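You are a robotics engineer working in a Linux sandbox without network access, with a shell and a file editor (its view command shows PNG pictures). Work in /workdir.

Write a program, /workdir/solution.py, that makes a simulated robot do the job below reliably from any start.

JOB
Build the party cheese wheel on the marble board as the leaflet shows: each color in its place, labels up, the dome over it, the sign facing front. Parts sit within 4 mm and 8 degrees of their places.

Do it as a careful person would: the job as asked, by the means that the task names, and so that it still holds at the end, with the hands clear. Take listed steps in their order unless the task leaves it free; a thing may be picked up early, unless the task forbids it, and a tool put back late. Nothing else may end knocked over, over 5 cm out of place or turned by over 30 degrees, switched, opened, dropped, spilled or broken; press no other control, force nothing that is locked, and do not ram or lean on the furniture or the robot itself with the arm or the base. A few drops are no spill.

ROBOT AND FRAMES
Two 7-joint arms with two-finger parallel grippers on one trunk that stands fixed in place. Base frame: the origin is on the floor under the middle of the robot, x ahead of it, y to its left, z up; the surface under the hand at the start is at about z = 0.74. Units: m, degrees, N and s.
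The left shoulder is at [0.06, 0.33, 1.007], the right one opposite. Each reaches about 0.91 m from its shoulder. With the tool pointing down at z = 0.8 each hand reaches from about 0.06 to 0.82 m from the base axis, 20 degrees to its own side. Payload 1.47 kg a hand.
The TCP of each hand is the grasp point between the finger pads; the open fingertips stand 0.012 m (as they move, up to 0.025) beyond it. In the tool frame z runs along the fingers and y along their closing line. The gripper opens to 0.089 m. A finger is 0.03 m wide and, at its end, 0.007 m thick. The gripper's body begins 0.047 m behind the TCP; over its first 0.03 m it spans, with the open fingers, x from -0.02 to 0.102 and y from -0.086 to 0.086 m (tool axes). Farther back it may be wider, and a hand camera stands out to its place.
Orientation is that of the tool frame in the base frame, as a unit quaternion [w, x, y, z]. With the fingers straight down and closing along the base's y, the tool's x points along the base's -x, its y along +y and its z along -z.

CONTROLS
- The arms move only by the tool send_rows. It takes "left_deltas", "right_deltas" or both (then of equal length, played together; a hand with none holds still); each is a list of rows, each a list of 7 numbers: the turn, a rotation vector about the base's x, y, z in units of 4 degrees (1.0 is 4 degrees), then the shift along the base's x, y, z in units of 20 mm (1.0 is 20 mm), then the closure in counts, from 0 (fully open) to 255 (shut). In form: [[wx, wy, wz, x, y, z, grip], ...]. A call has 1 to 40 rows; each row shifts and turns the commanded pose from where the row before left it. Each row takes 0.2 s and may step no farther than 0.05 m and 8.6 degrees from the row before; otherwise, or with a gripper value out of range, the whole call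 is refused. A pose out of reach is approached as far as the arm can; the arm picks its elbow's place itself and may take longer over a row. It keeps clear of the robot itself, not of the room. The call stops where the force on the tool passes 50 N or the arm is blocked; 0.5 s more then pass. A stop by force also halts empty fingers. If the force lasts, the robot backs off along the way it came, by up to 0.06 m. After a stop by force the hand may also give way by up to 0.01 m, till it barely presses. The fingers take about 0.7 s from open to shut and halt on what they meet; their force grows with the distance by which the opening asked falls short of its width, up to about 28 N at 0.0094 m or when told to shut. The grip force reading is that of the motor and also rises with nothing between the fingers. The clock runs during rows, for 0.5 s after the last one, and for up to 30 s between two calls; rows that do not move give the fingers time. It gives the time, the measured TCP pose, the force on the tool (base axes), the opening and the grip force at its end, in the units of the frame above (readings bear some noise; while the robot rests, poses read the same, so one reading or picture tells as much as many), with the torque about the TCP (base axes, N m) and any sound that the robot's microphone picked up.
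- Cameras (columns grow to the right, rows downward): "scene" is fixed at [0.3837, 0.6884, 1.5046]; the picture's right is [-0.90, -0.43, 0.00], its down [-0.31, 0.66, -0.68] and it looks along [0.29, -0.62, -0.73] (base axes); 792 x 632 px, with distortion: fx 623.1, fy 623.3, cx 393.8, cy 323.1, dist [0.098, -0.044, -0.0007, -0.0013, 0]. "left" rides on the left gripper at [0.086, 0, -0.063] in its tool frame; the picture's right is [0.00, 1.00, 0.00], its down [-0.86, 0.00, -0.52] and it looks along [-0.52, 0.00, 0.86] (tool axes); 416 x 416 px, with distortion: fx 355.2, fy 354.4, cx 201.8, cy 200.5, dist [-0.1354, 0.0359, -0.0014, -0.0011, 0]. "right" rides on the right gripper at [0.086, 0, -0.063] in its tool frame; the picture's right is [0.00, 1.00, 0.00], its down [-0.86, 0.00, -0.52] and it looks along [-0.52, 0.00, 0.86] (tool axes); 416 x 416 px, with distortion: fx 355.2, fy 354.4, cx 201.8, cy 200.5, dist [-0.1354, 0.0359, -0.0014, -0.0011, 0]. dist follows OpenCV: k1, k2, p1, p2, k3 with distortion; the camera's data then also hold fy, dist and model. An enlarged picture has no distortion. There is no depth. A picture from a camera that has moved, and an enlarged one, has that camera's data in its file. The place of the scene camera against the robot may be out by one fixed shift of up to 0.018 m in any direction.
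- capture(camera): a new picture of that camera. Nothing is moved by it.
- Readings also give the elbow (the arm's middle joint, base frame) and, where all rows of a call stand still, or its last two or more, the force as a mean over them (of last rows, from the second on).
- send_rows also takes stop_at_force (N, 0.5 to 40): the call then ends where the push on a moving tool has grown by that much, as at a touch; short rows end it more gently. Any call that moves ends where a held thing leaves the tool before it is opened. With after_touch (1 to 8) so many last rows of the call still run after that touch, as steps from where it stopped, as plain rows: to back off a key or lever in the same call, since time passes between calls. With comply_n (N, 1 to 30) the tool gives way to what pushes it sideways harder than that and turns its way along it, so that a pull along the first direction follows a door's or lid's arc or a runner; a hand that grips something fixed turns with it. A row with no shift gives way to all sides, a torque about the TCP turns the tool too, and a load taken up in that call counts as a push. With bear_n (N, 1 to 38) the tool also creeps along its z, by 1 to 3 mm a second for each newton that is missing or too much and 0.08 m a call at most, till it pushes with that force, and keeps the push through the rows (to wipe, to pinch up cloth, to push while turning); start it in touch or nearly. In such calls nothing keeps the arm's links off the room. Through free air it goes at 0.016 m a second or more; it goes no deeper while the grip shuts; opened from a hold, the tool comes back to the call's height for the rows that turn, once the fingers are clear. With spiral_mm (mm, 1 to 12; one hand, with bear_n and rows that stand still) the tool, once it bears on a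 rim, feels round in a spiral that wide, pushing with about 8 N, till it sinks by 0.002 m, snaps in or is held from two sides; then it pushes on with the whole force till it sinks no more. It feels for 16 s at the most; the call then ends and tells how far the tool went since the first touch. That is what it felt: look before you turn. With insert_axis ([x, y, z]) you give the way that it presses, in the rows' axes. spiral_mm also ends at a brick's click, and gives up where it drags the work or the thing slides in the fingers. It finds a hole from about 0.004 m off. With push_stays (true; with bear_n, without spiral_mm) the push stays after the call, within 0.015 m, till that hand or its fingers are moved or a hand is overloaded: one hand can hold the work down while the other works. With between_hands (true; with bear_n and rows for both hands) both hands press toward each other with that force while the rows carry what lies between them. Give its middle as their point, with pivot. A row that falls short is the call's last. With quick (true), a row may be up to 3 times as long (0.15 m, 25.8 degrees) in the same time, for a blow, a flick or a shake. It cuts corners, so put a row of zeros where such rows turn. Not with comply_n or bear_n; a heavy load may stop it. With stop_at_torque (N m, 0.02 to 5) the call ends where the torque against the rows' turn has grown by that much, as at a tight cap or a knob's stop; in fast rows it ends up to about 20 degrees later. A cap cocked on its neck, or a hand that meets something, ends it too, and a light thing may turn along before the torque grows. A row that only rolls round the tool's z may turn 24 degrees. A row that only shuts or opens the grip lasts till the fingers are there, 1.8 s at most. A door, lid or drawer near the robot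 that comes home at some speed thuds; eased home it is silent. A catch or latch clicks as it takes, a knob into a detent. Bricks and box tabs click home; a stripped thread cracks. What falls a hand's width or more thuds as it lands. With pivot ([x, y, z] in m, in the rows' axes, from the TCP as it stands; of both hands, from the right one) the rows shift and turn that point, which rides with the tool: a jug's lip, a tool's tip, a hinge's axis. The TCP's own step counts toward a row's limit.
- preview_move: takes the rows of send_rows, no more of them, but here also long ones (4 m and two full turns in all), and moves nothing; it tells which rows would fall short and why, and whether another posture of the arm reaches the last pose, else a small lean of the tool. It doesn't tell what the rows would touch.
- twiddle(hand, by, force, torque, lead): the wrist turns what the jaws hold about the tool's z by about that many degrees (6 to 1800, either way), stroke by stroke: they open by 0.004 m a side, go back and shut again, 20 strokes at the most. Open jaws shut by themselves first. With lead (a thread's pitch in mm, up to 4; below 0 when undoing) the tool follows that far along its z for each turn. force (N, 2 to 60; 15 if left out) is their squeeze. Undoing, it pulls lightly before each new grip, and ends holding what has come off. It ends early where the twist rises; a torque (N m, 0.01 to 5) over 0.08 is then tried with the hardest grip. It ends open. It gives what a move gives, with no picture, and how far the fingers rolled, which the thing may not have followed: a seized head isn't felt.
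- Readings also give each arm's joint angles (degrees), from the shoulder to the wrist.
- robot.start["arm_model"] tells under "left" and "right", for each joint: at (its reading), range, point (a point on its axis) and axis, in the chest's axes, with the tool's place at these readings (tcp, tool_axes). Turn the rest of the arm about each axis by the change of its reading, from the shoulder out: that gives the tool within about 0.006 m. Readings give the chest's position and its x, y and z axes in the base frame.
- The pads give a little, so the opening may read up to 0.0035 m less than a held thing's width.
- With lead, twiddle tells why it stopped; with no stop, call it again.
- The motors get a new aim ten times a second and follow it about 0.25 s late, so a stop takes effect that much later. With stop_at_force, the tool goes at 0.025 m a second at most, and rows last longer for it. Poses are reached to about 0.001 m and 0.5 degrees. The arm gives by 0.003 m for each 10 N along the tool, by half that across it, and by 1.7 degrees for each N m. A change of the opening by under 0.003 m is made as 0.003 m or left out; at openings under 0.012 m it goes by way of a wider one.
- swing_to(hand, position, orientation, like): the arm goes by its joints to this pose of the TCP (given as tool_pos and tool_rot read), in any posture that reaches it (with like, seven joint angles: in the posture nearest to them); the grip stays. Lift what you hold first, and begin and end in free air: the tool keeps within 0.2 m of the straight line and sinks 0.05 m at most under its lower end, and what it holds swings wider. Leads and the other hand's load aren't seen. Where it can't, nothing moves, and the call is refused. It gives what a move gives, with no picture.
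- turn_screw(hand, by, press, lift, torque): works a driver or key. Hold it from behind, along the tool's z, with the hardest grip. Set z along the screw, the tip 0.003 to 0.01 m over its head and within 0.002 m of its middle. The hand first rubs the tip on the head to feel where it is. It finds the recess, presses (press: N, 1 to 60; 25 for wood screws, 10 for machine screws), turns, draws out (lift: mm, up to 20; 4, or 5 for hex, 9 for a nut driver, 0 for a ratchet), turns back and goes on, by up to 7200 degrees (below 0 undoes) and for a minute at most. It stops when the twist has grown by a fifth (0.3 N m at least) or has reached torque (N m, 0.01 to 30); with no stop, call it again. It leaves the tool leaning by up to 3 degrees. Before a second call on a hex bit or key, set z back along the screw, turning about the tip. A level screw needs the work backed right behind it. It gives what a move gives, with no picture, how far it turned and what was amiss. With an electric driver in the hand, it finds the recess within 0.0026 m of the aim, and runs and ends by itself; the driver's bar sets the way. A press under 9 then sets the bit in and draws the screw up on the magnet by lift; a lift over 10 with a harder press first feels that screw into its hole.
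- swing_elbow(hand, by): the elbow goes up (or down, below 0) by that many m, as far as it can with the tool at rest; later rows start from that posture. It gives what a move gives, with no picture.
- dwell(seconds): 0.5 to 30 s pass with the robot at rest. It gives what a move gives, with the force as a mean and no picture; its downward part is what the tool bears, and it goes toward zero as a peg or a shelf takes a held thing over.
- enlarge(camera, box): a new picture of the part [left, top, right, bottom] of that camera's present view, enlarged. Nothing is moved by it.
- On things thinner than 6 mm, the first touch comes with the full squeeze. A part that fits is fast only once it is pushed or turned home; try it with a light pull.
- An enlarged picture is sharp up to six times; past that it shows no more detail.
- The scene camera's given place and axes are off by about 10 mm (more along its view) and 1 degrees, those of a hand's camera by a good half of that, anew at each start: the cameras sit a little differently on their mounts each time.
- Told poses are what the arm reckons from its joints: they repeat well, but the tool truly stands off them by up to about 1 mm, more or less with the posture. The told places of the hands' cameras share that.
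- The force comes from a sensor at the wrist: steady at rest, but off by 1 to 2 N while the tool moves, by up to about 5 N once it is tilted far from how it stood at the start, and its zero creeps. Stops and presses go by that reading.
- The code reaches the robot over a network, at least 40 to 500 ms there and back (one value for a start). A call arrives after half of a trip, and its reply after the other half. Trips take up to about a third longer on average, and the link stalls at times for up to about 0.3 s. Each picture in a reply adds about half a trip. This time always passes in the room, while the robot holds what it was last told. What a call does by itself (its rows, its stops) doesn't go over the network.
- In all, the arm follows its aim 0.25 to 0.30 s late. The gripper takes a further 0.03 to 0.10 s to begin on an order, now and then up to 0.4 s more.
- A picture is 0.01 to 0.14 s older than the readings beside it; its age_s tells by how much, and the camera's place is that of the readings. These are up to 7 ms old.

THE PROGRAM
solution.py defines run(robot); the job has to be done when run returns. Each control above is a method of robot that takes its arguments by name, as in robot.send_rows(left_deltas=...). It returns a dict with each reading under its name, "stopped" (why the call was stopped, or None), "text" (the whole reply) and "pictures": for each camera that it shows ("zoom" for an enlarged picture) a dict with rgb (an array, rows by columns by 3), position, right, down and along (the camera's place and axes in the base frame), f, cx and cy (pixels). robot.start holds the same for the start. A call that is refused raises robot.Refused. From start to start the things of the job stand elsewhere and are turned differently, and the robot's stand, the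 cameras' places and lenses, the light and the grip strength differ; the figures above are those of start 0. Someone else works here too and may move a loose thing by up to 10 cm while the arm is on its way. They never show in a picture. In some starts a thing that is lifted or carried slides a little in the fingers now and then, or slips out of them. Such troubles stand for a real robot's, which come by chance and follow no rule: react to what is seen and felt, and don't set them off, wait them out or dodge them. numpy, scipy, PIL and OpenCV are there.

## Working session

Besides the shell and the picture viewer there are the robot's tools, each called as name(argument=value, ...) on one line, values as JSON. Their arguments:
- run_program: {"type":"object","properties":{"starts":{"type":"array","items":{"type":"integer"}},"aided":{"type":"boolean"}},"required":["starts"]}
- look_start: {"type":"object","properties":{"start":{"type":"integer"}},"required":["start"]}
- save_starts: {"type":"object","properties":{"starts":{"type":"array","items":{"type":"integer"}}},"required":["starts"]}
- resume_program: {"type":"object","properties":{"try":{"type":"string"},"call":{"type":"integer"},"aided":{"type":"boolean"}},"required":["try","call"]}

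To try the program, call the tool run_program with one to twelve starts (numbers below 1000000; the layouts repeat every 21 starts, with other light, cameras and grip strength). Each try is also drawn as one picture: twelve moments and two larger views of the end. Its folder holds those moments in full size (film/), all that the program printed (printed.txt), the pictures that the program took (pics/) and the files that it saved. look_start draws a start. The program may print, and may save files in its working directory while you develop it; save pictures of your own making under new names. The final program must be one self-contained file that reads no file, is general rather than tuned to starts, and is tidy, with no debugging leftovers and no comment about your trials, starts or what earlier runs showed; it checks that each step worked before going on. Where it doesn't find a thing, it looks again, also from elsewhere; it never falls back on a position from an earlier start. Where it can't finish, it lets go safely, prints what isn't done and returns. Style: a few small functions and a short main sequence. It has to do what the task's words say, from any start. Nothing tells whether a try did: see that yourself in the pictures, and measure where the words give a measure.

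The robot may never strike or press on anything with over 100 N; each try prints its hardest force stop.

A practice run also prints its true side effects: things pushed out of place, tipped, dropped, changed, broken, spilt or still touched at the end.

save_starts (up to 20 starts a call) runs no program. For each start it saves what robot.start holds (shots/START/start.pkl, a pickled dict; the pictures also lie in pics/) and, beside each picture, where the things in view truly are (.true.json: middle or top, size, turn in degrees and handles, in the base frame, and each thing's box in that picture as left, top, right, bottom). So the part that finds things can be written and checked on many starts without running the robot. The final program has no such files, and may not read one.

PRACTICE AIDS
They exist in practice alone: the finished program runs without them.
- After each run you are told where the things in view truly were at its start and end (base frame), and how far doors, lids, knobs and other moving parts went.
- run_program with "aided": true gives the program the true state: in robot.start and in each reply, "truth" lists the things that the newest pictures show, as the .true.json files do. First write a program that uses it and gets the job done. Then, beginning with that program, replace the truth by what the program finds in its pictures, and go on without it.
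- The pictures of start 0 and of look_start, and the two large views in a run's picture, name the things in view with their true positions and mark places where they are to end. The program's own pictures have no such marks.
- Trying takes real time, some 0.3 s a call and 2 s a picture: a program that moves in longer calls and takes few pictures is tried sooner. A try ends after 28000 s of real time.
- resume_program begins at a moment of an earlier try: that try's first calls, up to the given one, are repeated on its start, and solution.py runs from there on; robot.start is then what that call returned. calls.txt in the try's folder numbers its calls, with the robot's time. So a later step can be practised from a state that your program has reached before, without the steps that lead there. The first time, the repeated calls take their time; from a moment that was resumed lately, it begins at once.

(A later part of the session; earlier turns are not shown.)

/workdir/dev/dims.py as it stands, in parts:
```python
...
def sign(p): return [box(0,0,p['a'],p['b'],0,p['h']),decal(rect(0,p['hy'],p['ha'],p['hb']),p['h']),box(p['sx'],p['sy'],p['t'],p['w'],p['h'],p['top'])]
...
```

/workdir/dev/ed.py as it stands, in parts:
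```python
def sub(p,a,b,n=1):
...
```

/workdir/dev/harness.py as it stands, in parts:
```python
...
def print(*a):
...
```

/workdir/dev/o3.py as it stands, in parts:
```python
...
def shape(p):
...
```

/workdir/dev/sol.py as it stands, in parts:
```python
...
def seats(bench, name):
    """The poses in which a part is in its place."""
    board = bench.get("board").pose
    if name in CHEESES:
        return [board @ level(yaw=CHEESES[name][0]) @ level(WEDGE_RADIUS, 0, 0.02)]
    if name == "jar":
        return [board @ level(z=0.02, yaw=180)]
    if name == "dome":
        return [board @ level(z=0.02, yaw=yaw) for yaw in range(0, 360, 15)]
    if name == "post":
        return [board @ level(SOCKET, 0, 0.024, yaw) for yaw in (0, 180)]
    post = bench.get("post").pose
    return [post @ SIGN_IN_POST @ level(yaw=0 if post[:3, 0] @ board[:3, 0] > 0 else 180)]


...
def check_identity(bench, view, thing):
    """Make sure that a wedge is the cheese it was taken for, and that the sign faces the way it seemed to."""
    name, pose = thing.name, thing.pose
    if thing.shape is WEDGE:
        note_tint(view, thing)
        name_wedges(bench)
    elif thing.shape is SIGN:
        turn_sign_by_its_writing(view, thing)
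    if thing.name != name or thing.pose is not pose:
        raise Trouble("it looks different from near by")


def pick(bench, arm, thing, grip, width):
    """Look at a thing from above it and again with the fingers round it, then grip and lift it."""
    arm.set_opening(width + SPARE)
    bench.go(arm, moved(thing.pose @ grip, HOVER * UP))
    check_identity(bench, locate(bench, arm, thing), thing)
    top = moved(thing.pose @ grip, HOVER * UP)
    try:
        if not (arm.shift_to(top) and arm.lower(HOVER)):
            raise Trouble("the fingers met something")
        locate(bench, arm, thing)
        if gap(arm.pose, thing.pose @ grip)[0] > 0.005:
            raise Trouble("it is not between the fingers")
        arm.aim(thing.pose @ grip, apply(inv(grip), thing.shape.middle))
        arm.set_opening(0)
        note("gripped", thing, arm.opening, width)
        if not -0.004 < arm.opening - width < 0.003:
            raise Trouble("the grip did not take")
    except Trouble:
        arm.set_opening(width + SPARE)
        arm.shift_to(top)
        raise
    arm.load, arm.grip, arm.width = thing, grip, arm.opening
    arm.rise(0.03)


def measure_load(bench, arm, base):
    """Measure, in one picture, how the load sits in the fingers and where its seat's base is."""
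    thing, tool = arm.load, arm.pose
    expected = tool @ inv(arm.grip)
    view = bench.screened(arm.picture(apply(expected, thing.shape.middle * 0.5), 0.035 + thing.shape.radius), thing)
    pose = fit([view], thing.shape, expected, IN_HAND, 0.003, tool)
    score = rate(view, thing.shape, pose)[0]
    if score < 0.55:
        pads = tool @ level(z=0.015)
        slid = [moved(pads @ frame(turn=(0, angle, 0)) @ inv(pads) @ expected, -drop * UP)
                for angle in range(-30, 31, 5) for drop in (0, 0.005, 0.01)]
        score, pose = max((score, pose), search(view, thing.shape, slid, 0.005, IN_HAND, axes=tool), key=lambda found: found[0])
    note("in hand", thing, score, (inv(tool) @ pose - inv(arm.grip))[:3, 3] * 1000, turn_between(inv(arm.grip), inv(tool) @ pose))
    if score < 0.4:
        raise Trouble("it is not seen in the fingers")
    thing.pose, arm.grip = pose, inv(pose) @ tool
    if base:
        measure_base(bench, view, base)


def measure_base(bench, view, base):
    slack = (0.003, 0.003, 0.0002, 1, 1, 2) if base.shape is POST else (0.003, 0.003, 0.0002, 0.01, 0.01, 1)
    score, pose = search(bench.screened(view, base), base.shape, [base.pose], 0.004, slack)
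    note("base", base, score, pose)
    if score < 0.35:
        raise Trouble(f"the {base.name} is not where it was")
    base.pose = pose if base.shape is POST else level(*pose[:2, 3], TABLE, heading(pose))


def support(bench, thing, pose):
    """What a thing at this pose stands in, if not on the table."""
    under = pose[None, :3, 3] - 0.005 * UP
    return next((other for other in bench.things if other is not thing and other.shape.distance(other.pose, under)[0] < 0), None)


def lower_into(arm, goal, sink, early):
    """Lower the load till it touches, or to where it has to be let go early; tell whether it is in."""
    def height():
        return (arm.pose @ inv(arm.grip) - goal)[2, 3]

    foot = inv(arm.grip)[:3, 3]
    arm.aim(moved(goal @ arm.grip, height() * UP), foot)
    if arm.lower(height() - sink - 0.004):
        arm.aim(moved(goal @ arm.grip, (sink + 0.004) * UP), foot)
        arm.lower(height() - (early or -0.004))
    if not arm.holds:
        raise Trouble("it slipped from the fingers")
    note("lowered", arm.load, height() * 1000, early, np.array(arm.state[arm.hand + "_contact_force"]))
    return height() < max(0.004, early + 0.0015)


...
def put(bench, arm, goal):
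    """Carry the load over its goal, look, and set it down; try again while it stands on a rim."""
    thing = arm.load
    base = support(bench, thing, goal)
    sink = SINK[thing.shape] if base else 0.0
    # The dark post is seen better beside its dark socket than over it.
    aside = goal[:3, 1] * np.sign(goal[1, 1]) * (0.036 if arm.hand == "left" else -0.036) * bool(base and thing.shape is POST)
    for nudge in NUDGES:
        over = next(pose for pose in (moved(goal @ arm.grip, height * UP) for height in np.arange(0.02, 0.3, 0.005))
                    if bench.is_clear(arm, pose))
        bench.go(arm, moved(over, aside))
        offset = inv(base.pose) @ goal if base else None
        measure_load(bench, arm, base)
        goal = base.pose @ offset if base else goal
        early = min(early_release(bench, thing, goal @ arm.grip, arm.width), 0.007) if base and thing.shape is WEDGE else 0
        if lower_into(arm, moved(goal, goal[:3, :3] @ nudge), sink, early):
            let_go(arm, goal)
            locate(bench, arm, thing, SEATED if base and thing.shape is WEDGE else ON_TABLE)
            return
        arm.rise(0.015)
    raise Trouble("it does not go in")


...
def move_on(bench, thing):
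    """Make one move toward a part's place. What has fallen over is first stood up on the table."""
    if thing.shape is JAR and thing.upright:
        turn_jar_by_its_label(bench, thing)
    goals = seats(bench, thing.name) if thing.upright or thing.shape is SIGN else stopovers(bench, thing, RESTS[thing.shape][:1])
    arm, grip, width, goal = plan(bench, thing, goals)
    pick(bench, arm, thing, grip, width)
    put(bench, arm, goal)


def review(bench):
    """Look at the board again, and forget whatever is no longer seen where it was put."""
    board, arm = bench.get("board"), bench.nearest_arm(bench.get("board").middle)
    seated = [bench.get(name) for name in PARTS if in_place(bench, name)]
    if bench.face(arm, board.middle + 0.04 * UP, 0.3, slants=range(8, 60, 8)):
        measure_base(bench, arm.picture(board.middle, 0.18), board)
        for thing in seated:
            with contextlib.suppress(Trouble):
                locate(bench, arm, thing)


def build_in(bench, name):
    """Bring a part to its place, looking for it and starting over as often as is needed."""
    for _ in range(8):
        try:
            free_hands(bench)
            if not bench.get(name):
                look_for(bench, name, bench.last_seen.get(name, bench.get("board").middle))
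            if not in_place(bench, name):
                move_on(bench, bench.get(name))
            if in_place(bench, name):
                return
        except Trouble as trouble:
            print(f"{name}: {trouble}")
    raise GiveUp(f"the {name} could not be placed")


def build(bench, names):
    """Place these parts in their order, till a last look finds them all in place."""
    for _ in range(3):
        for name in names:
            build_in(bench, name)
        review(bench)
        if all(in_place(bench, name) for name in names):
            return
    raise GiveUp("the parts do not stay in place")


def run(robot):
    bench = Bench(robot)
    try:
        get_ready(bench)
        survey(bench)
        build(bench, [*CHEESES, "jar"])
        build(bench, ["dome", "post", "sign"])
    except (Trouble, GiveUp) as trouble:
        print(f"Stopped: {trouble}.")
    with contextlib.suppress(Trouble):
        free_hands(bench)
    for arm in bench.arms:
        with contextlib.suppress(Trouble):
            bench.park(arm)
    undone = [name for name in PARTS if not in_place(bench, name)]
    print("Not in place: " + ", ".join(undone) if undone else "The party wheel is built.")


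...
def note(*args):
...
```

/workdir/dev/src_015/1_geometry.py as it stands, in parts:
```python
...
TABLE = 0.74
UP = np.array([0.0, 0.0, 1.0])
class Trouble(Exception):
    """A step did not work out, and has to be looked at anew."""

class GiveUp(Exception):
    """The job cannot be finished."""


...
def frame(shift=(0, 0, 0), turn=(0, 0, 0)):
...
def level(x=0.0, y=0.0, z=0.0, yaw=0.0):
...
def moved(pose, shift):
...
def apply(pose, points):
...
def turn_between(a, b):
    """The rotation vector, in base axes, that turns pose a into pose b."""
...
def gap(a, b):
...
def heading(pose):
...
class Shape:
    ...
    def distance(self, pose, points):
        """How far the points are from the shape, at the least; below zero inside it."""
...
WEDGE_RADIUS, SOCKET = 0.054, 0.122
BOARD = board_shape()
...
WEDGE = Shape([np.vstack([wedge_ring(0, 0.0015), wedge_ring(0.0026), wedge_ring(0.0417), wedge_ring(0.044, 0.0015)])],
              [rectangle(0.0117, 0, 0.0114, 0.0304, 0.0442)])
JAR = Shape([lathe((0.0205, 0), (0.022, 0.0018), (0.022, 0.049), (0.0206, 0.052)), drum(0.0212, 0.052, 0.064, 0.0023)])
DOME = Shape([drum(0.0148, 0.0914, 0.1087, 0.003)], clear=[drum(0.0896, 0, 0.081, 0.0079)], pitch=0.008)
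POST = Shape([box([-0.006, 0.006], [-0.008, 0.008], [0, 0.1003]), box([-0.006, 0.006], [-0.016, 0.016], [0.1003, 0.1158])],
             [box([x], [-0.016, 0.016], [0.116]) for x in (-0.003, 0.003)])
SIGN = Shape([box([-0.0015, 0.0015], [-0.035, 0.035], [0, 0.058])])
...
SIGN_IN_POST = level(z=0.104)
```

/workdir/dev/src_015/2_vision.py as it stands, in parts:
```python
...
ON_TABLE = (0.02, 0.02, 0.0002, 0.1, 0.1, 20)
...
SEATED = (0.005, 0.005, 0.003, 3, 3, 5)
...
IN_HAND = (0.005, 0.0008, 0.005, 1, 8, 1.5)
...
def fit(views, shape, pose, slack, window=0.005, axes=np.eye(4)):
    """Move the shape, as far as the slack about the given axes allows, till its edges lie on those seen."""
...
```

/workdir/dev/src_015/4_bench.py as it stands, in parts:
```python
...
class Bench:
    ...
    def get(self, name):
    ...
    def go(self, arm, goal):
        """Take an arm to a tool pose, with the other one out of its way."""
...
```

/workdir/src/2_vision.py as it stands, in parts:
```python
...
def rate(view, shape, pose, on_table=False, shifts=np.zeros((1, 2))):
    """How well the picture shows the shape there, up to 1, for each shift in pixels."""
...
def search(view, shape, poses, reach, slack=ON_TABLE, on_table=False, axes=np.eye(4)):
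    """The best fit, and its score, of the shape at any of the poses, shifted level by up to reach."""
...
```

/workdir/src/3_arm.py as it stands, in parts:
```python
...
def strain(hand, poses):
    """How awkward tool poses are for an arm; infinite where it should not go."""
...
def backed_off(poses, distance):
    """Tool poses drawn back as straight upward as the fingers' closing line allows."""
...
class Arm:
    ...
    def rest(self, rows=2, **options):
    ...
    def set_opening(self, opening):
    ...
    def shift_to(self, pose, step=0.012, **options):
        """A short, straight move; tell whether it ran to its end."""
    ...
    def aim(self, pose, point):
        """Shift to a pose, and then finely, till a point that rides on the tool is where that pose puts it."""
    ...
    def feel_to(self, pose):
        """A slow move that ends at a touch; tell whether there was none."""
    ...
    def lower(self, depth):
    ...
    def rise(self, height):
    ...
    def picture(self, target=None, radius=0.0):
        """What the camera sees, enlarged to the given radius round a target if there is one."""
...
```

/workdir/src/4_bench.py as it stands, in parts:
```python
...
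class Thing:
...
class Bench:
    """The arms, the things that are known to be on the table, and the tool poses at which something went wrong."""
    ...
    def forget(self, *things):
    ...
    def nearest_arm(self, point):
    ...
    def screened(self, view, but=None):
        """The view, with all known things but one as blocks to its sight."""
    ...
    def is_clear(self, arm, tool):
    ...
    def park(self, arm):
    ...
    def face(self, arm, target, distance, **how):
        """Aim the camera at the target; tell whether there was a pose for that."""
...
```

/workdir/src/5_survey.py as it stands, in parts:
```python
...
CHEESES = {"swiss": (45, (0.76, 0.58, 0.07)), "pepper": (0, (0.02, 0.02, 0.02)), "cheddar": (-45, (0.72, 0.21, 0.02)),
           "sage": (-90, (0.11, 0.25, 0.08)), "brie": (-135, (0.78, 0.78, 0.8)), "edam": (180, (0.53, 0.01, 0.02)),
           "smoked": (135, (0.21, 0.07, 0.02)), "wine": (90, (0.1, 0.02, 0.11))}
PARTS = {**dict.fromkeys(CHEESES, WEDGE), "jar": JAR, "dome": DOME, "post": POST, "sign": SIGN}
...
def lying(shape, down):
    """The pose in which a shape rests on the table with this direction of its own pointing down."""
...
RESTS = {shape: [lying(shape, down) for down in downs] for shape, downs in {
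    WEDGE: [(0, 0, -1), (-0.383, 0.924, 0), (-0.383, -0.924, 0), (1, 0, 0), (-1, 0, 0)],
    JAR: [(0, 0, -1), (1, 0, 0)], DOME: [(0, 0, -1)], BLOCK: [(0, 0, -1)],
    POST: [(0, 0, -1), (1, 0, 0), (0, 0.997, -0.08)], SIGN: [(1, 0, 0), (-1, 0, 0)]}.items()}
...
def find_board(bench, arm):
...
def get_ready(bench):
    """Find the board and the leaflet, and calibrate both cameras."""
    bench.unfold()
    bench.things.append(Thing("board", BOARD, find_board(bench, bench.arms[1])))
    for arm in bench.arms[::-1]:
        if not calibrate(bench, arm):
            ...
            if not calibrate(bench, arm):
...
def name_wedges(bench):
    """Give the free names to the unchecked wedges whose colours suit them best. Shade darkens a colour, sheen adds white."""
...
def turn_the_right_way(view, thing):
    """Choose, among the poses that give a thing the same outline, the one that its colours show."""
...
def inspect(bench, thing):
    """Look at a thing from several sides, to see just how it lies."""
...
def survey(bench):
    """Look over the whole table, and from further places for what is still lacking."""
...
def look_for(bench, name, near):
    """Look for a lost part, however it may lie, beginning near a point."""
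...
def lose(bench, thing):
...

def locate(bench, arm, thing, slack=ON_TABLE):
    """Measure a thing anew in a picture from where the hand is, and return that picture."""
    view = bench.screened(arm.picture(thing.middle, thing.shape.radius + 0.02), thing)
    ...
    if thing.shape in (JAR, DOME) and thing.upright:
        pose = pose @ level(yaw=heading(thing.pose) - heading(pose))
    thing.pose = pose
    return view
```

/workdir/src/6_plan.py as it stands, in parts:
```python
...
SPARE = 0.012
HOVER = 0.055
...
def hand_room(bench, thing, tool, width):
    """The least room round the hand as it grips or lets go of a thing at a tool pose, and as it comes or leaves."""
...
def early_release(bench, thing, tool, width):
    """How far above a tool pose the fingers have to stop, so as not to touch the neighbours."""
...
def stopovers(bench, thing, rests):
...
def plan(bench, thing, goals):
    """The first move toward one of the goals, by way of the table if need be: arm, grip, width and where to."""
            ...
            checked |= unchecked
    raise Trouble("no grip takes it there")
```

View /workdir/start0/pics/000_scene.png

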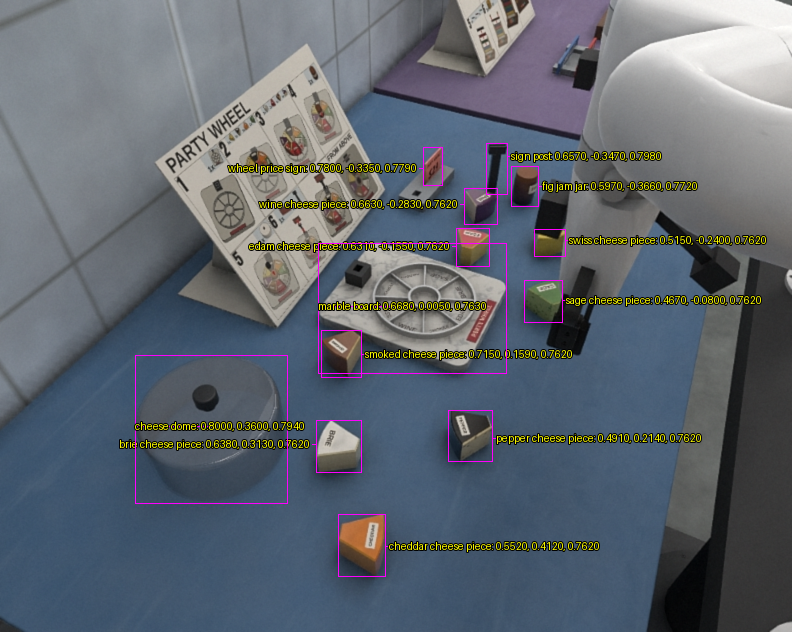

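```bash
cd /workdir && ls runs/015_start3 runs/015_start3/film; cat runs/015_start3/notes.txt | cut -c1-200 | sed -n 1,260p
```

```text
runs/015_start3:
calls.txt
film
film.png
log.pkl
notes.txt
pics
printed.txt
solution.py
states.pkl

runs/015_start3/film:
00_0s.png
01_38s.png
02_74s.png
03_99s.png
04_143s.png
05_203s.png
06_286s.png
07_395s.png
08_545s.png
09_640s.png
10_749s.png
11_865s.png
[c9 p1] sighting 0.9194 <599.5 1.7 730.6 yaw 0.0 tilt 0.2>
[c12 p2] sighting 0.9594 <602.4 -2.4 733.1 yaw -0.1 tilt 0.3>
[c16 p3] sighting 0.9558 <606.9 6.5 733.1 yaw -0.0 tilt 0.2>
[c20 p4] sighting 0.9628 <598.3 12.5 733.5 yaw 0.0 tilt 0.1>
[c23 p5] sighting 0.9092 <599.3 8.4 730.6 yaw 0.1 tilt 0.0>
[c23 p5] mount right 5 [-0.001, 0.0071, -0.0068, -0.0393, -0.1508, -0.0433, 0.5996, 0.0044, 0.0232] 0.09734 0.3136
[c30 p6] sighting 0.8796 <600.2 0.3 733.8 yaw -0.2 tilt 0.6>
[c33 p7] sighting 0.9801 <601.2 -1.2 734.9 yaw 0.2 tilt 0.7>
[c37 p8] sighting 0.9651 <604.6 6.4 734.9 yaw 0.2 tilt 0.6>
[c41 p9] sighting 0.9795 <597.4 10.9 735.2 yaw 0.2 tilt 0.7>
[c44 p10] sighting 0.9699 <595.0 5.5 733.8 yaw -0.2 tilt 0.8>
[c44 p10] mount left 5 [0.0012, 0.0018, -0.005, -0.3955, 0.5393, 0.1898, 0.5993, 0.0048, -0.0192] 0.08051 0.2197
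[c50 p11] leaflet 0.9199 <809.1 -16.0 740.3 yaw -0.7 tilt 0.1>
[c54 p13] identified [0.6946, 0.3355, 0.77] 0.1934 0.7476 DOME <699.3 336.3 740.4 yaw 1.1 tilt 0.1>
[c55 p14] identified [0.5299, 0.4062, 0.77] 0.06024 0.8863 WEDGE <527.6 410.4 740.0 yaw -139.9 tilt 0.0>
[c55 p14] label 105 [386.3849, 624.2389]
[c56 p15] identified [0.5247, 0.3056, 0.77] 0.05418 0.8141 WEDGE <523.6 303.3 740.0 yaw 69.8 tilt 0.0>
[c56 p15] label 105 [340.0013, 613.2804]
[c61 p17] identified [0.4147, 0.1951, 0.77] 0.0496 0.8271 WEDGE <416.9 194.5 740.0 yaw 156.4 tilt 0.0>
[c61 p17] label 105 [223.1562, 669.6094]
[c65 p19] identified [0.5463, -0.149, 0.77] 0.05542 0.8979 WEDGE <546.6 -159.0 740.0 yaw 103.7 tilt 0.0>
[c65 p19] label 105 [363.9623, 718.6262]
[c66 p20] identified [0.4258, -0.108, 0.77] 0.05252 0.862 WEDGE <422.0 -109.8 739.9 yaw -28.9 tilt 0.0>
[c66 p20] label 105 [354.87, 652.4216]
[c71 p22] identified [0.7296, -0.2736, 0.77] 0.05673 0.4063 WEDGE <730.0 -258.8 740.0 yaw -161.8 tilt 0.0>
[c72 p23] identified [0.7453, -0.1634, 0.77] 0.05616 0.8404 WEDGE <746.4 -167.1 739.9 yaw -146.3 tilt 0.0>
[c72 p23] label 105 [245.4004, 613.7284]
[c73 p24] identified [0.7304, -0.251, 0.77] 0.0557 0.4287 WEDGE <721.4 -265.7 740.0 yaw 69.1 tilt 0.0>
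[c80 p26] identified [0.7299, -0.2694, 0.77] 0.05967 0.9971 BLOCK <729.2 -310.4 740.0 yaw -0.0 tilt 0.0>
[c80 p26] sign in block 0.9546
[c81 p27] identified [0.5411, -0.3633, 0.77] 0.05914 0.8739 WEDGE <537.3 -366.1 740.0 yaw 115.5 tilt 0.0>
[c81 p27] label 105 [382.6429, 728.4324]
[c82 p28] identified [0.6438, -0.3077, 0.77] 0.05082 0.905 WEDGE <646.2 -304.6 740.0 yaw -141.5 tilt 0.0>
[c82 p28] label 105 [301.9695, 711.2582]
[c83 p29] identified [0.8049, -0.4363, 0.77] 0.05025 0.7575 JAR <799.7 -427.7 740.1 yaw 10.5 tilt 0.1>
[c88 p31] identified [0.6784, -0.4923, 0.77] 0.02016 0.8942 POST <644.8 -466.6 739.9 yaw -54.5 tilt 0.1>
[c88 p31] plan swiss left 1 4.243 24 0.052 <542.4 -160.0 787.6 yaw -166.3 lean 15/0> <637.5 43.0 760.0 yaw 45.0 tilt 0.0>
[c97 p32] locate swiss 0.9628 <547.0 -159.6 740.1 yaw 103.7 tilt 0.0>
[c100 p33] locate swiss 0.9693 <547.0 -159.8 739.9 yaw 103.7 tilt 0.0>
[c102 p33] gripped swiss 0.0516 0.052
[c108 p34] in hand swiss 0.9563 [0.5727, 0.4775, -0.3245] [0.0559, 0.0914, -0.0387]
[c108 p34] base board 0.9467 <599.2 4.6 740.3 yaw 0.0 tilt 0.0>
[c116 p34] lowered swiss -0.2419 0 [0.5, 0.5, 0.6]
[c119 p35] locate swiss 0.9254 <637.7 43.1 760.0 yaw 45.1 tilt 0.5>
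[c119 p35] plan pepper right 1 4.467 86 0.052 <415.7 -121.1 785.2 yaw -118.9 lean 15/0> <653.2 4.6 760.0 yaw 0.0 tilt 0.0>
[c129 p36] locate pepper 0.9397 <423.1 -111.0 739.9 yaw -28.9 tilt 0.0>
[c132 p37] locate pepper 0.9506 <423.0 -111.1 739.9 yaw -28.8 tilt 0.1>
[c136 p37] gripped pepper 0.0516 0.052
[c141 p38] in hand pepper 0.8454 [-0.0542, 0.6059, 0.7894] [-0.0828, -0.072, -0.068]
[c141 p38] base board 0.9464 <600.0 4.2 740.0 yaw 0.1 tilt 0.0>
[c147 p38] lowered pepper -0.4254 0 [-0.2, -0.1, 0.4]
[c150 p39] locate pepper 0.9133 <654.1 5.2 759.1 yaw 0.1 tilt 1.1>
[c150 p39] plan cheddar left 1 4.789 54 0.052 <519.3 420.4 785.3 yaw 130.1 lean 15/0> <638.3 -33.9 760.0 yaw -44.9 tilt 0.0>
[c158 p40] locate cheddar 0.9483 <528.2 410.4 740.1 yaw -140.0 tilt 0.0>
[c161 p41] locate cheddar 0.9597 <528.2 410.2 740.0 yaw -140.1 tilt 0.0>
[c165 p41] gripped cheddar 0.0516 0.052
[c167 p41] STOPPED swing_to stopped (left hand): the held thing left the tool; the commanded pose is now the measured one
[c167 p41] PRINT cheddar: the arm was stopped on its way
[c174 p43] identified [0.5255, 0.3779, 0.77] 0.04883 0.8595 WEDGE <528.7 380.9 740.0 yaw -133.6 tilt 0.0>
[c174 p43] label 105 [351.3435, 585.7635]
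[c174 p43] plan cheddar left 1 4.789 44 0.052 <519.3 389.9 785.3 yaw 136.4 lean 15/-0> <638.3 -33.9 760.0 yaw -44.9 tilt 0.0>
[c178 p44] locate cheddar 0.9443 <528.6 380.4 740.1 yaw -133.5 tilt 0.0>
[c181 p45] locate cheddar 0.9571 <528.7 380.3 740.0 yaw -133.7 tilt 0.0>
[c183 p45] gripped cheddar 0.0516 0.052
[c190 p46] in hand cheddar 0.9055 [-0.6688, 0.2786, 0.4616] [0.3533, 0.4249, -0.2105]
[c190 p46] base board 0.9606 <599.6 4.5 739.9 yaw -0.1 tilt 0.0>
[c194 p46] lowered cheddar -0.393 0 [-0.1, -0.1, 0.8]
[c197 p47] locate cheddar 0.9062 <637.4 -34.1 760.0 yaw -45.3 tilt 0.5>
[c197 p47] plan sage right 1 5.073 78 0.052 <739.2 -156.3 785.2 yaw 123.7 lean 15/-0> <599.5 -49.5 760.0 yaw -90.1 tilt 0.0>
[c207 p48] locate sage 0.9228 <746.4 -166.7 739.9 yaw -146.1 tilt 0.0>
[c210 p49] locate sage 0.9331 <746.4 -166.9 740.0 yaw -146.2 tilt 0.0>
[c214 p49] gripped sage 0.0516 0.052
[c215 p49] STOPPED send_rows stopped in row 5 (right hand): the held thing left the tool; the commanded pose is now the measured one
[c215 p49] PRINT sage: the hand was stopped as it rose
[c222 p51] identified [0.7387, -0.1665, 0.77] 0.04719 0.9478 WEDGE <741.8 -163.3 740.0 yaw -131.0 tilt 0.0>
[c222 p51] label 105 [285.1373, 602.3945]
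[c222 p51] plan sage right 1 4.559 54 0.052 <732.0 -154.8 785.3 yaw 139.0 lean 15/-0> <599.5 -49.5 760.0 yaw -90.1 tilt 0.0>
[c226 p52] locate sage 0.9202 <741.7 -162.8 740.0 yaw -130.9 tilt 0.0>
[c229 p53] locate sage 0.9338 <741.7 -163.4 740.1 yaw -131.0 tilt 0.0>
[c233 p53] gripped sage 0.0516 0.052
[c238 p54] in hand sage 0.8692 [-0.2822, 0.6655, -0.1] [-0.0549, -0.0197, -0.0527]
[c238 p54] base board 0.9309 <599.3 4.2 740.2 yaw -0.1 tilt 0.0>
[c243 p54] lowered sage -0.05853 0 [-0.7, 0.2, 0.0]
[c246 p55] locate sage 0.9106 <599.3 -49.7 759.6 yaw -90.1 tilt 0.6>
[c246 p55] plan brie left 1 4.398 116 0.052 <422.1 206.4 785.3 yaw 66.4 lean 15/-0> <561.1 -33.9 760.0 yaw -135.1 tilt 0.0>
[c255 p56] locate brie 0.9204 <417.2 194.8 740.0 yaw 156.6 tilt 0.0>
[c258 p57] locate brie 0.9274 <417.1 194.5 740.1 yaw 156.6 tilt 0.0>
[c262 p57] gripped brie 0.0516 0.052
[c267 p58] in hand brie 0.7521 [-0.4534, 0.7606, 0.073] [0.4976, -0.0562, 0.3302]
[c267 p58] base board 0.9525 <599.3 4.7 740.5 yaw 0.0 tilt 0.0>
[c272 p58] lowered brie 0.6513 0 [0.0, 0.4, 0.1]
[c275 p59] locate brie 0.8091 <561.2 -34.1 759.9 yaw -134.7 tilt 0.3>
[c275 p59] plan edam right 1 4.503 76 0.052 <545.5 -362.3 781.8 yaw -154.5 lean 0/-0> <545.3 4.7 760.0 yaw -180.0 tilt 0.0>
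[c284 p60] locate edam 0.9729 <537.4 -366.9 740.2 yaw 115.7 tilt 0.0>
[c287 p61] locate edam 0.9473 <537.7 -366.8 740.2 yaw 115.9 tilt 0.1>
[c289 p61] gripped edam 0.0516 0.052
[c296 p62] in hand edam 0.8507 [-0.1108, 0.3475, -0.6288] [-0.4029, 0.4321, 0.0241]
[c296 p62] base board 0.93 <600.0 3.9 740.2 yaw -0.0 tilt 0.0>
[c303 p62] lowered edam 0.2897 0 [-1.2, -0.2, -0.1]
[c306 p63] locate edam 0.9099 <545.3 5.3 760.6 yaw 179.3 tilt 1.8>
[c306 p63] plan smoked left 1 4.644 80 0.052 <532.1 300.2 781.8 yaw 159.8 lean -0/0> <561.9 42.1 760.0 yaw 135.0 tilt 0.0>
[c315 p64] locate smoked 0.9609 <524.0 303.1 739.9 yaw 69.7 tilt 0.0>
[c318 p65] locate smoked 0.9542 <523.8 303.0 740.1 yaw 69.8 tilt 0.1>
[c322 p65] gripped smoked 0.0516 0.052
[c327 p66] in hand smoked 0.7341 [2.369, 0.1698, 4.0398] [-0.6682, 7.4111, -0.0498]
[c327 p66] base board 0.9447 <599.4 4.5 740.1 yaw -0.1 tilt 0.0>
[c332 p66] lowered smoked 2.29 0 [0.3, -0.2, 0.1]
[c333 p66]    truth smoked c [0.563, 0.044, 0.784] -135 -> [0.561, 0.043, 0.782] -135 tilt 0
[c335 p67] locate smoked 0.8637 <561.7 44.2 760.7 yaw 134.0 tilt 1.9>
[c335 p67] plan wine right 1 8.056 386 0.052 <648.9 -308.0 794.6 yaw -51.5 lean 30/-0> <599.5 58.5 760.0 yaw 89.9 tilt 0.0>
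[c345 p68] locate wine 0.9385 <647.1 -304.8 739.9 yaw -141.7 tilt 0.0>
[c348 p69] locate wine 0.9606 <647.4 -304.6 739.9 yaw -141.7 tilt 0.1>
[c352 p69] gripped wine 0.0516 0.052
[c359 p70] in hand wine 0.9073 [0.193, 0.4357, 0.7457] [0.5465, 0.3372, 0.1393]
[c359 p70] base board 0.9561 <599.7 3.8 740.2 yaw 0.1 tilt 0.0>
[c363 p70] lowered wine 3.7 0.004 [-1.3, -0.7, -1.7]
[c364 p70]    truth wine che [0.601, 0.059, 0.786] -180 -> [0.6, 0.059, 0.782] -180 tilt 0
[c366 p71] locate wine 0.8618 <600.3 58.3 760.0 yaw 89.9 tilt 1.7>
[c370 p72] locate jar 0.8751 <800.1 -428.1 740.3 yaw 7.7 tilt 0.1>
[c370 p72] jarband -60 [0, 0, 0, 0, 0, 0, 0, 0, 0, 107, 117, 119, 111, 115, 118, 111, 117, 122, 120, 126, 129, 130, 124, 132, 131, 138, 136, 140, 147, 144, 0, 0, 0, 0, 0, 0, 0, 0, 0, 0, 0, 0, 0, 0, 0,
[c374 p73] locate jar 0.901 <799.5 -427.0 740.2 yaw 11.1 tilt 0.1>
[c374 p73] jarband 0 [0, 0, 0, 0, 0, 0, 0, 0, 0, 0, 0, 0, 0, 0, 0, 0, 0, 0, 113, 121, 121, 116, 118, 123, 117, 125, 127, 129, 137, 134, 146, 149, 101, 43, 46, 49, 54, 60, 65, 72, 0, 0, 0, 0, 0, 0, 0, 
[c377 p74] locate jar 0.8991 <799.7 -427.2 740.3 yaw 4.9 tilt 0.1>
[c377 p74] jarband 60 [0, 0, 0, 0, 0, 0, 0, 0, 0, 0, 0, 0, 0, 0, 0, 0, 0, 0, 0, 0, 0, 0, 0, 0, 0, 0, 0, 0, 137, 144, 151, 150, 59, 46, 44, 42, 40, 41, 41, 41, 41, 42, 43, 44, 46, 48, 51, 54, 60, 67, 0
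[c377 p74] jar label <799.7 -427.2 740.3 yaw 124.0 tilt 0.0>
[c377 p74] plan jar right 1 5.195 190 0.044 <790.9 -427.8 814.0 yaw -176.0 lean 30/0> <599.7 3.8 760.0 yaw -179.9 tilt 0.0>
[c382 p75] locate jar 0.8771 <799.3 -428.1 740.3 yaw 166.0 tilt 0.1>
[c385 p76] locate jar 0.9409 <799.0 -428.1 740.1 yaw 124.4 tilt 0.3>
[c389 p76] gripped jar 0.0432 0.044
[c397 p77] in hand jar 0.6435 [-0.0819, -0.4413, -0.8881] [0.6125, 0.4617, 0.7048]
[c397 p77] base board 0.9677 <599.8 4.1 739.9 yaw 0.0 tilt 0.0>
[c403 p77] lowered jar 0.741 0 [-0.6, -0.8, -1.1]
[c406 p78] locate jar 0.8314 <600.7 5.1 760.1 yaw -142.8 tilt 0.1>
[c413 p79] base board 0.9423 <599.2 5.0 739.9 yaw 0.0 tilt 0.0>
[c414 p80] locate swiss 0.8142 <637.6 43.1 759.9 yaw 45.0 tilt 0.5>
[c415 p81] locate pepper 0.8735 <653.2 5.7 759.1 yaw 0.0 tilt 1.1>
[c416 p82] locate cheddar 0.9236 <637.2 -33.5 759.9 yaw -45.1 tilt 0.4>
[c417 p83] locate sage 0.86 <599.1 -49.0 759.6 yaw -90.2 tilt 0.5>
[c418 p84] locate brie 0.8082 <561.1 -33.9 759.9 yaw -134.8 tilt 0.3>
[c419 p85] locate edam 0.7984 <544.2 5.9 760.5 yaw 179.7 tilt 1.7>
[c420 p86] locate smoked 0.9151 <560.8 43.8 760.6 yaw 134.6 tilt 1.9>
[c421 p87] locate wine 0.7864 <600.0 59.1 759.9 yaw 90.2 tilt 1.8>
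[c422 p88] locate jar 0.8035 <598.0 5.8 760.1 yaw -146.8 tilt 0.2>
[c422 p88] plan dome left 1 4.2 2 0.03 <696.7 340.5 854.7 yaw 121.1 lean 15/-0> <599.2 5.0 760.0 yaw 0.0 tilt 0.0>
[c427 p89] locate dome 0.9295 <699.7 336.3 740.4 yaw -0.1 tilt 0.1>
[c430 p90] locate dome 0.9523 <699.6 336.1 740.4 yaw 0.9 tilt 0.2>
[c434 p90] gripped dome 0.03 0.03
[c441 p91] in hand dome 0.9264 [0.5124, 2.1924, 2.7585] [-0.7913, 0.7418, -0.5406]
[c441 p91] base board 0.6784 <599.4 4.5 740.1 yaw -0.0 tilt 0.0>
[c449 p91] lowered dome 0.6348 0 [-0.2, 0.3, -1.4]
[c452 p92] locate dome 0.9066 <599.5 3.9 760.2 yaw -1.6 tilt 0.1>
[c452 p92] plan post right 1 4.466 2 0.032 <639.2 -458.9 860.2 yaw 125.5 lean 30/-0> <721.4 4.4 764.0 yaw -0.0 tilt 0.0>
[c460 p93] locate post 0.7769 <644.5 -467.2 739.9 yaw -54.6 tilt 0.1>
[c463 p94] locate post 0.8324 <644.4 -467.1 739.9 yaw -54.6 tilt 0.0>
[c465 p94] gripped post 0.0321 0.032
[c471 p95] in hand post 0.7772 [-0.8209, -0.9853, -0.6463] [0.5328, -0.2229, 0.628]
[c471 p95] base board 0.9016 <599.7 4.2 740.0 yaw 0.1 tilt 0.0>
[c478 p95] lowered post -0.1782 0 [-0.3, -1.2, -0.7]
[c481 p96] locate post 0.8191 <721.7 4.1 764.0 yaw 0.5 tilt 0.0>
[c481 p96] plan sign right 1 4.409 2 0.07 <724.4 -334.6 802.2 yaw -180.0 lean 30/0> <721.7 4.1 868.0 yaw 0.5 tilt 0.0>
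[c486 p97] locate sign 0.8675 <730.3 -334.9 750.3 yaw -0.1 tilt 0.2>
[c489 p98] locate sign 0.8858 <730.5 -334.9 749.9 yaw -0.1 tilt 0.3>
[c491 p98] gripped sign 0.0699 0.07
[c498 p99] in hand sign 0.866 [-0.9473, 0.5201, -0.8816] [0.2638, -1.7926, -0.3097]
[c498 p99] base post 0.5736 <722.1 3.9 764.0 yaw 0.5 tilt 0.4>
[c504 p99] lowered sign -0.2194 0 [-0.3, -1.0, 2.8]
[c505 p99]    truth wheel pr [0.723, 0.006, 0.897] -89 -> [0.72, 0.006, 0.897] -89 tilt 4
[c507 p100] locate sign 0.5402 <718.2 4.7 868.0 yaw 0.6 tilt 0.4>
[c514 p101] base board 0.8028 <599.3 4.9 739.9 yaw 0.0 tilt 0.0>
[c515 p102] locate swiss 0.788 <637.9 42.8 759.8 yaw 45.1 tilt 0.4>
[c516 p103] locate pepper 0.7989 <653.4 5.4 759.1 yaw 0.0 tilt 1.0>
[c517 p104] locate cheddar 0.8457 <637.5 -33.7 759.9 yaw -45.1 tilt 0.3>
[c518 p105] locate sage 0.7169 <599.2 -49.2 759.5 yaw -90.1 tilt 0.5>
[c519 p106] locate brie 0.6484 <561.2 -34.1 759.9 yaw -135.0 tilt 0.3>
[c520 p107] locate edam 0.7087 <544.3 5.6 760.4 yaw 179.6 tilt 1.6>
[c521 p108] locate smoked 0.7562 <560.9 43.7 760.6 yaw 135.0 tilt 1.9>
[c522 p109] locate wine 0.6087 <598.9 58.7 760.0 yaw 88.1 tilt 1.8>
[c523 p110] locate jar 0.742 <598.1 5.5 760.1 yaw 169.9 tilt 0.3>
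[c524 p111] locate dome 0.8737 <599.6 3.8 760.2 yaw -1.7 tilt 0.0>
[c525 p112] locate post 0.7581 <722.4 3.6 763.9 yaw -4.5 tilt 0.4>
[c526 p113] locate sign 0.6982 <719.9 5.3 867.9 yaw -4.7 tilt 0.5>
[c529 p113] PRINT The party wheel is built.
[c529 p113] calls 529 pictures 114 cpu 49
```

```bash
cd /workdir && cat > src/7_handling.py <<'EOF'


# ---------------------------------------------------------------- handling

# How deep each part goes into its seat, and where to feel for the seat when the part stands on its rim.
SINK = {WEDGE: 0.012, JAR: 0.008, DOME: 0.012, POST: 0.022, SIGN: 0.012}
NUDGES = 0.0007 * np.array([(0, 0, 0), (0, 0, 0), (1, 0, 0), (-1, 0, 0), (0, 1, 0), (0, -1, 0)])


def seats(bench, name):
    """The poses in which a part is in its place."""
    board = bench.get("board").pose
    if name in CHEESES:
        return [board @ level(yaw=CHEESES[name][0]) @ level(WEDGE_RADIUS, 0, 0.02)]
    if name == "jar":
        return [board @ level(z=0.02, yaw=180)]
    if name == "dome":
        return [board @ level(z=0.02, yaw=yaw) for yaw in range(0, 360, 15)]
    if name == "post":
        return [board @ level(SOCKET, 0, 0.024, yaw) for yaw in (0, 180)]
    post = bench.get("post").pose
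    return [post @ SIGN_IN_POST @ level(yaw=0 if post[:3, 0] @ board[:3, 0] > 0 else 180)]


def in_place(bench, name):
    thing = bench.get(name)
    if not thing or name == "sign" and not in_place(bench, "post"):
        return False
    return any(distance < 0.0035 and angle < 7.6 for distance, angle in (gap(thing.pose, seat) for seat in seats(bench, name)))


def seated(bench):
    return [bench.get(name) for name in PARTS if in_place(bench, name)]


def check_identity(bench, view, thing):
    """Make sure, from near by, that a thing is what it was taken for and lies the way round that it seemed to."""
    name, pose = thing.name, thing.pose
    turn_the_right_way(view, thing)
    name_wedges(bench)
    if thing.name != name or gap(thing.pose, pose)[1] > 90:
        raise Trouble("it looks different from near by")
    thing.checked = True


def close_on(bench, arm, thing, grip, width):
    """Bring the open fingers round a thing, look again, and grip it."""
    arm.feel_to(thing.pose @ grip)
    if gap(arm.pose, thing.pose @ grip)[0] > 0.003:
        raise Trouble("the fingers met something")
    locate(bench, arm, thing)
    tool = moved(thing.pose @ grip, UP * max(0, (arm.pose - thing.pose @ grip)[2, 3]))
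    if gap(arm.pose, tool)[0] > 0.005:
        raise Trouble("it is not between the fingers")
    arm.aim(tool, apply(inv(grip), thing.shape.middle))
    arm.set_opening(0)
    note("gripped", thing, arm.opening, width)
    if not -0.004 < arm.opening - width < 0.003:
        raise Trouble("the grip did not take")
    arm.load, arm.grip, arm.width, arm.source = thing, inv(thing.pose) @ tool, arm.opening, thing.pose


def pick(bench, arm, thing, grip, width):
    """Look at a thing from above it, grip and lift it, and see how it hangs."""
    arm.set_opening(width + SPARE)
    bench.go(arm, backed_off(thing.pose @ grip, HOVER))
    check_identity(bench, locate(bench, arm, thing), thing)
    above = backed_off(thing.pose @ grip, HOVER)
    try:
        arm.shift_to(above)
        close_on(bench, arm, thing, grip, width)
    except Trouble:
        bench.mishaps.append(thing.pose @ grip)
        arm.set_opening(width + SPARE)
        arm.shift_to(above)
        bench.forget(thing)
        raise
    arm.rise(0.03)
    measure_load(bench, arm, margin=0)


def measure_load(bench, arm, margin):
    """Measure how the load sits in the fingers, and return the picture. It has slid if that fits better by the margin."""
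    thing, tool = arm.load, arm.pose
    expected, pads = tool @ inv(arm.grip), tool @ level(z=0.015)
    view = bench.screened(arm.picture(apply(expected, thing.shape.middle * 0.5), 0.035 + thing.shape.radius), thing)
    slides = [moved(pads @ frame(turn=(0, angle, 0)) @ inv(pads) @ expected, -drop * UP) for angle in range(-24, 25, 8) for drop in (0, 0.005, 0.01)]
    fits = [fit([view], thing.shape, pose, IN_HAND, 0.003, tool) for pose in slides]
    choices = [expected, *fits]
    scores = np.array([rate(view, thing.shape, pose)[0] for pose in choices])
    doubts = np.array([0] + [margin + 6 * distance + 0.003 * angle for distance, angle in (gap(expected, pose) for pose in fits)])
    best = np.argmax(scores - doubts)
    note("in hand", thing, scores[0], scores.max(), scores[best], (inv(tool) @ choices[best] - inv(arm.grip))[:3, 3] * 1000, turn_between(inv(arm.grip), inv(tool) @ choices[best]))
    if scores[best] < 0.4 or not arm.holds:
        raise Trouble("it is not seen in the fingers")
    thing.pose, arm.grip = choices[best], inv(choices[best]) @ tool
    return view


def measure_base(bench, view, base):
    slack = (0.003, 0.003, 0.0002, 1, 1, 2) if base.shape is POST else (0.003, 0.003, 0.0002, 0.01, 0.01, 1)
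    score, pose = search(bench.screened(view, base), base.shape, [base.pose], 0.004, slack)
    note("base", base, score, pose)
    if score < 0.35:
        base.checked = False
        raise Trouble(f"the {base.name} is not where it was")
    base.pose = pose if base.shape is POST else level(*pose[:2, 3], TABLE, heading(pose))


def support(bench, thing, pose):
    """What a thing at this pose stands in, if not on the table."""
    under = pose[None, :3, 3] - 0.005 * UP
    return next((other for other in bench.things if other is not thing and other.shape.distance(other.pose, under)[0] < 0), None)


def clear_above(bench, arm, goal):
    """The lowest tool pose that holds the load clear above a goal."""
    poses = [moved(goal @ arm.grip, height * UP) for height in np.arange(0.02, 0.2, 0.005)]
    return next((pose for pose in poses if bench.is_clear(arm, pose)), poses[-1])


def lower_into(arm, goal, sink, early):
    """Lower the load till it touches, or to where it has to be let go early; tell whether it is in."""
    def height():
        return (arm.pose @ inv(arm.grip) - goal)[2, 3]

    foot = inv(arm.grip)[:3, 3]
    arm.aim(moved(goal @ arm.grip, height() * UP), foot)
    if arm.lower(height() - sink - 0.004):
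        arm.aim(moved(goal @ arm.grip, (sink + 0.004) * UP), foot)
        arm.lower(height() - (early or -0.004))
    if not arm.holds:
        raise Trouble("it slipped from the fingers")
    note("lowered", arm.load, height() * 1000, early, np.array(arm.state[arm.hand + "_contact_force"]))
    return height() < max(0.004, early + 0.0015)


def let_go(arm, pose):
    thing, arm.load, arm.grip = arm.load, None, None
    thing.pose = pose
    arm.set_opening(arm.width + SPARE)
    arm.shift_to(backed_off(arm.pose, HOVER))


def put(bench, arm, goal):
    """Carry the load over its goal, look, and set it down; try again while it stands on a rim."""
    thing = arm.load
    base = support(bench, thing, goal)
    pocket = bool(base) and thing.shape is WEDGE
    # The dark post is seen better beside its dark socket than over it.
    aside = goal[:3, 1] * np.sign(goal[1, 1]) * (0.036 if arm.hand == "left" else -0.036) * (bool(base) and thing.shape is POST)
    for nudge in NUDGES:
        bench.go(arm, moved(clear_above(bench, arm, goal), aside))
        view = measure_load(bench, arm, margin=0.03)
        if base:
            offset = inv(base.pose) @ goal
            measure_base(bench, view, base)
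            goal = base.pose @ offset
        early = min(early_release(bench, thing, goal @ arm.grip, arm.width), 0.007) * pocket
        if hand_room(bench, thing, moved(goal @ arm.grip, early * UP), arm.width) < -0.0012 or strain(arm.hand, goal @ arm.grip) == np.inf:
            raise Trouble("it has slid too far in the fingers")
        if lower_into(arm, moved(goal, goal[:3, :3] @ nudge), SINK[thing.shape] * bool(base), early):
            let_go(arm, goal)
            locate(bench, arm, thing, SEATED if pocket else ON_TABLE)
            return
        arm.rise(0.015)
    bench.mishaps.append(goal @ arm.grip)
    raise Trouble("it does not go in")


def free_hands(bench):
    """After trouble: put back what is still held, and forget where the load is."""
    for arm in bench.arms:
        thing = arm.load
        if thing:
            arm.rest(3)
            if arm.holds:
                bench.go(arm, clear_above(bench, arm, arm.source))
                arm.lower((arm.pose - arm.source @ arm.grip)[2, 3] + 0.01)
            let_go(arm, arm.pose @ inv(arm.grip))
            bench.forget(thing)


def carry(bench, thing, goals):
    arm, grip, width, goal = plan(bench, thing, goals)
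    pick(bench, arm, thing, grip, width)
    put(bench, arm, goal)


def make_room(bench, thing):
    """Take the nearest loose part away from a thing that cannot be gripped."""
    skin, fixed = apply(thing.pose, thing.shape.skin), [thing, *seated(bench)]
    loose = {other: other.shape.distance(other.pose, skin).min() for other in bench.things
             if other.name in PARTS and other.shape is not SIGN and other not in fixed}
    if min(loose.values(), default=1) > 0.07:
        lose(bench, thing)
    other = min(loose, key=loose.get)
    away = [pose for pose in stopovers(bench, other, RESTS[other.shape][:1]) if norm((pose - thing.pose)[:2, 3]) > 0.08 + other.shape.radius]
    carry(bench, other, away)


def next_places(bench, thing):
    """Where a part may go next. What has a label to be checked is first stood up on the table, a wedge on its end by way of its side."""
    if thing.upright or thing.shape in (POST, SIGN):
        return seats(bench, thing.name)
    on_end = thing.shape is WEDGE and abs(thing.pose[2, 0]) > 0.9
    return stopovers(bench, thing, [lying(WEDGE, (0, side, 0)) for side in (1, -1)] if on_end else RESTS[thing.shape][:1])


def move_on(bench, thing):
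    """Make one move toward a part's place."""
    if thing.shape is JAR or not thing.upright:
        inspect(bench, thing)
    try:
        carry(bench, thing, next_places(bench, thing))
    except NoGrip:
        make_room(bench, thing)
    if thing.shape is SIGN and in_place(bench, "sign"):
        inspect(bench, thing)


# ---------------------------------------------------------------- the job

def follow_board(bench):
    """Find the board anew, with the parts that sit on it."""
    board, riders = bench.get("board"), seated(bench)
    pose = find_board(bench, bench.arms[1])
    for thing in riders:
        thing.pose = pose @ inv(board.pose) @ thing.pose
    board.pose, board.checked = pose, True


def review(bench):
    """Look at the board again, and forget whatever is no longer seen where it was put."""
    board, arm = bench.get("board"), bench.nearest_arm(bench.get("board").middle)
    if bench.face(arm, board.middle + 0.04 * UP, 0.3, slants=range(8, 60, 8)):
        for thing in seated(bench):
            with contextlib.suppress(Trouble):
                locate(bench, arm, thing, margin=0.15)


def build_in(bench, name):
    """Bring a part to its place, looking for it and starting over as often as is needed."""
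    for _ in range(12):
        try:
            free_hands(bench)
            if not bench.get("board").checked:
                follow_board(bench)
            if not bench.get(name):
                look_for(bench, name, bench.last_seen.get(name, bench.get("board").middle))
            if not in_place(bench, name):
                move_on(bench, bench.get(name))
            if in_place(bench, name):
                return
        except Trouble as trouble:
            print(f"{name}: {trouble}")
    raise GiveUp(f"the {name} could not be placed")


def build(bench, names):
    """Place these parts in their order, till a last look finds them all in place."""
    for _ in range(3):
        for name in names:
            build_in(bench, name)
        review(bench)
        if all(in_place(bench, name) for name in names):
            return
    raise GiveUp("the parts do not stay in place")


def run(robot):
    bench = Bench(robot)
    try:
        get_ready(bench)
        survey(bench)
        build(bench, [*CHEESES, "jar"])
        build(bench, ["dome", "post", "sign"])
    except (Trouble, GiveUp) as trouble:
        print(f"Stopped: {trouble}.")
    with contextlib.suppress(Trouble):
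        free_hands(bench)
    for arm in bench.arms:
        with contextlib.suppress(Trouble):
            bench.park(arm)
    undone = [name for name in PARTS if not in_place(bench, name)]
    print("Not in place: " + ", ".join(undone) if undone else "The party wheel is built.")
EOF
cd dev && python3 - <<'EOF'
from ed import *
sub('1_geometry.py','''class GiveUp(Exception):''','''class NoGrip(Trouble):
    """There is no grip that takes a thing where it has to go."""


class GiveUp(Exception):''')
sub('6_plan.py','raise Trouble("no grip takes it there")','raise NoGrip("no grip takes it there")')
sub('5_survey.py','bench.things.append(Thing("board", BOARD, find_board(bench, bench.arms[1])))','bench.things.append(Thing("board", BOARD, find_board(bench, bench.arms[1]), checked=True))')
sub('5_survey.py','''def locate(bench, arm, thing, slack=ON_TABLE):
    """Measure a thing anew in a picture from where the hand is, and return that picture."""''','''def locate(bench, arm, thing, slack=ON_TABLE, margin=-1.0):
    """Measure a thing anew from where the hand is, and return the picture. It has moved if that fits better by the margin."""''')
sub('5_survey.py','''        pose = pose @ level(yaw=heading(thing.pose) - heading(pose))
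    thing.pose = pose
''','''        pose = pose @ level(yaw=heading(thing.pose) - heading(pose))
    if score > rate(view, thing.shape, thing.pose)[0] + margin:
        thing.pose = pose
''')
EOF
./build.sh && timeout 550 python3 t_plan.py "range(0,8)"
```

```text
Traceback (most recent call last):
  File "/workdir/dev/t_plan.py", line 24, in <module>
    b=bench_for(s); out=[]; t0=time.time()
  File "/workdir/dev/t_plan.py", line 11, in bench_for
    b=Bench(R)
  File "/workdir/dev/sol.py", line 651, in __init__
    self.arms = [Arm(robot, "left"), Arm(robot, "right")]
                 ~~~^^^^^^^^^^^^^^^
  File "/workdir/dev/sol.py", line 510, in __init__
    self.model = {key: np.array(value) for key, value in robot.start["arm_model"][hand].items()}
                                                         ~~~~~~~~~~~^^^^^^^^^^^^^
KeyError: 'arm_model'
```

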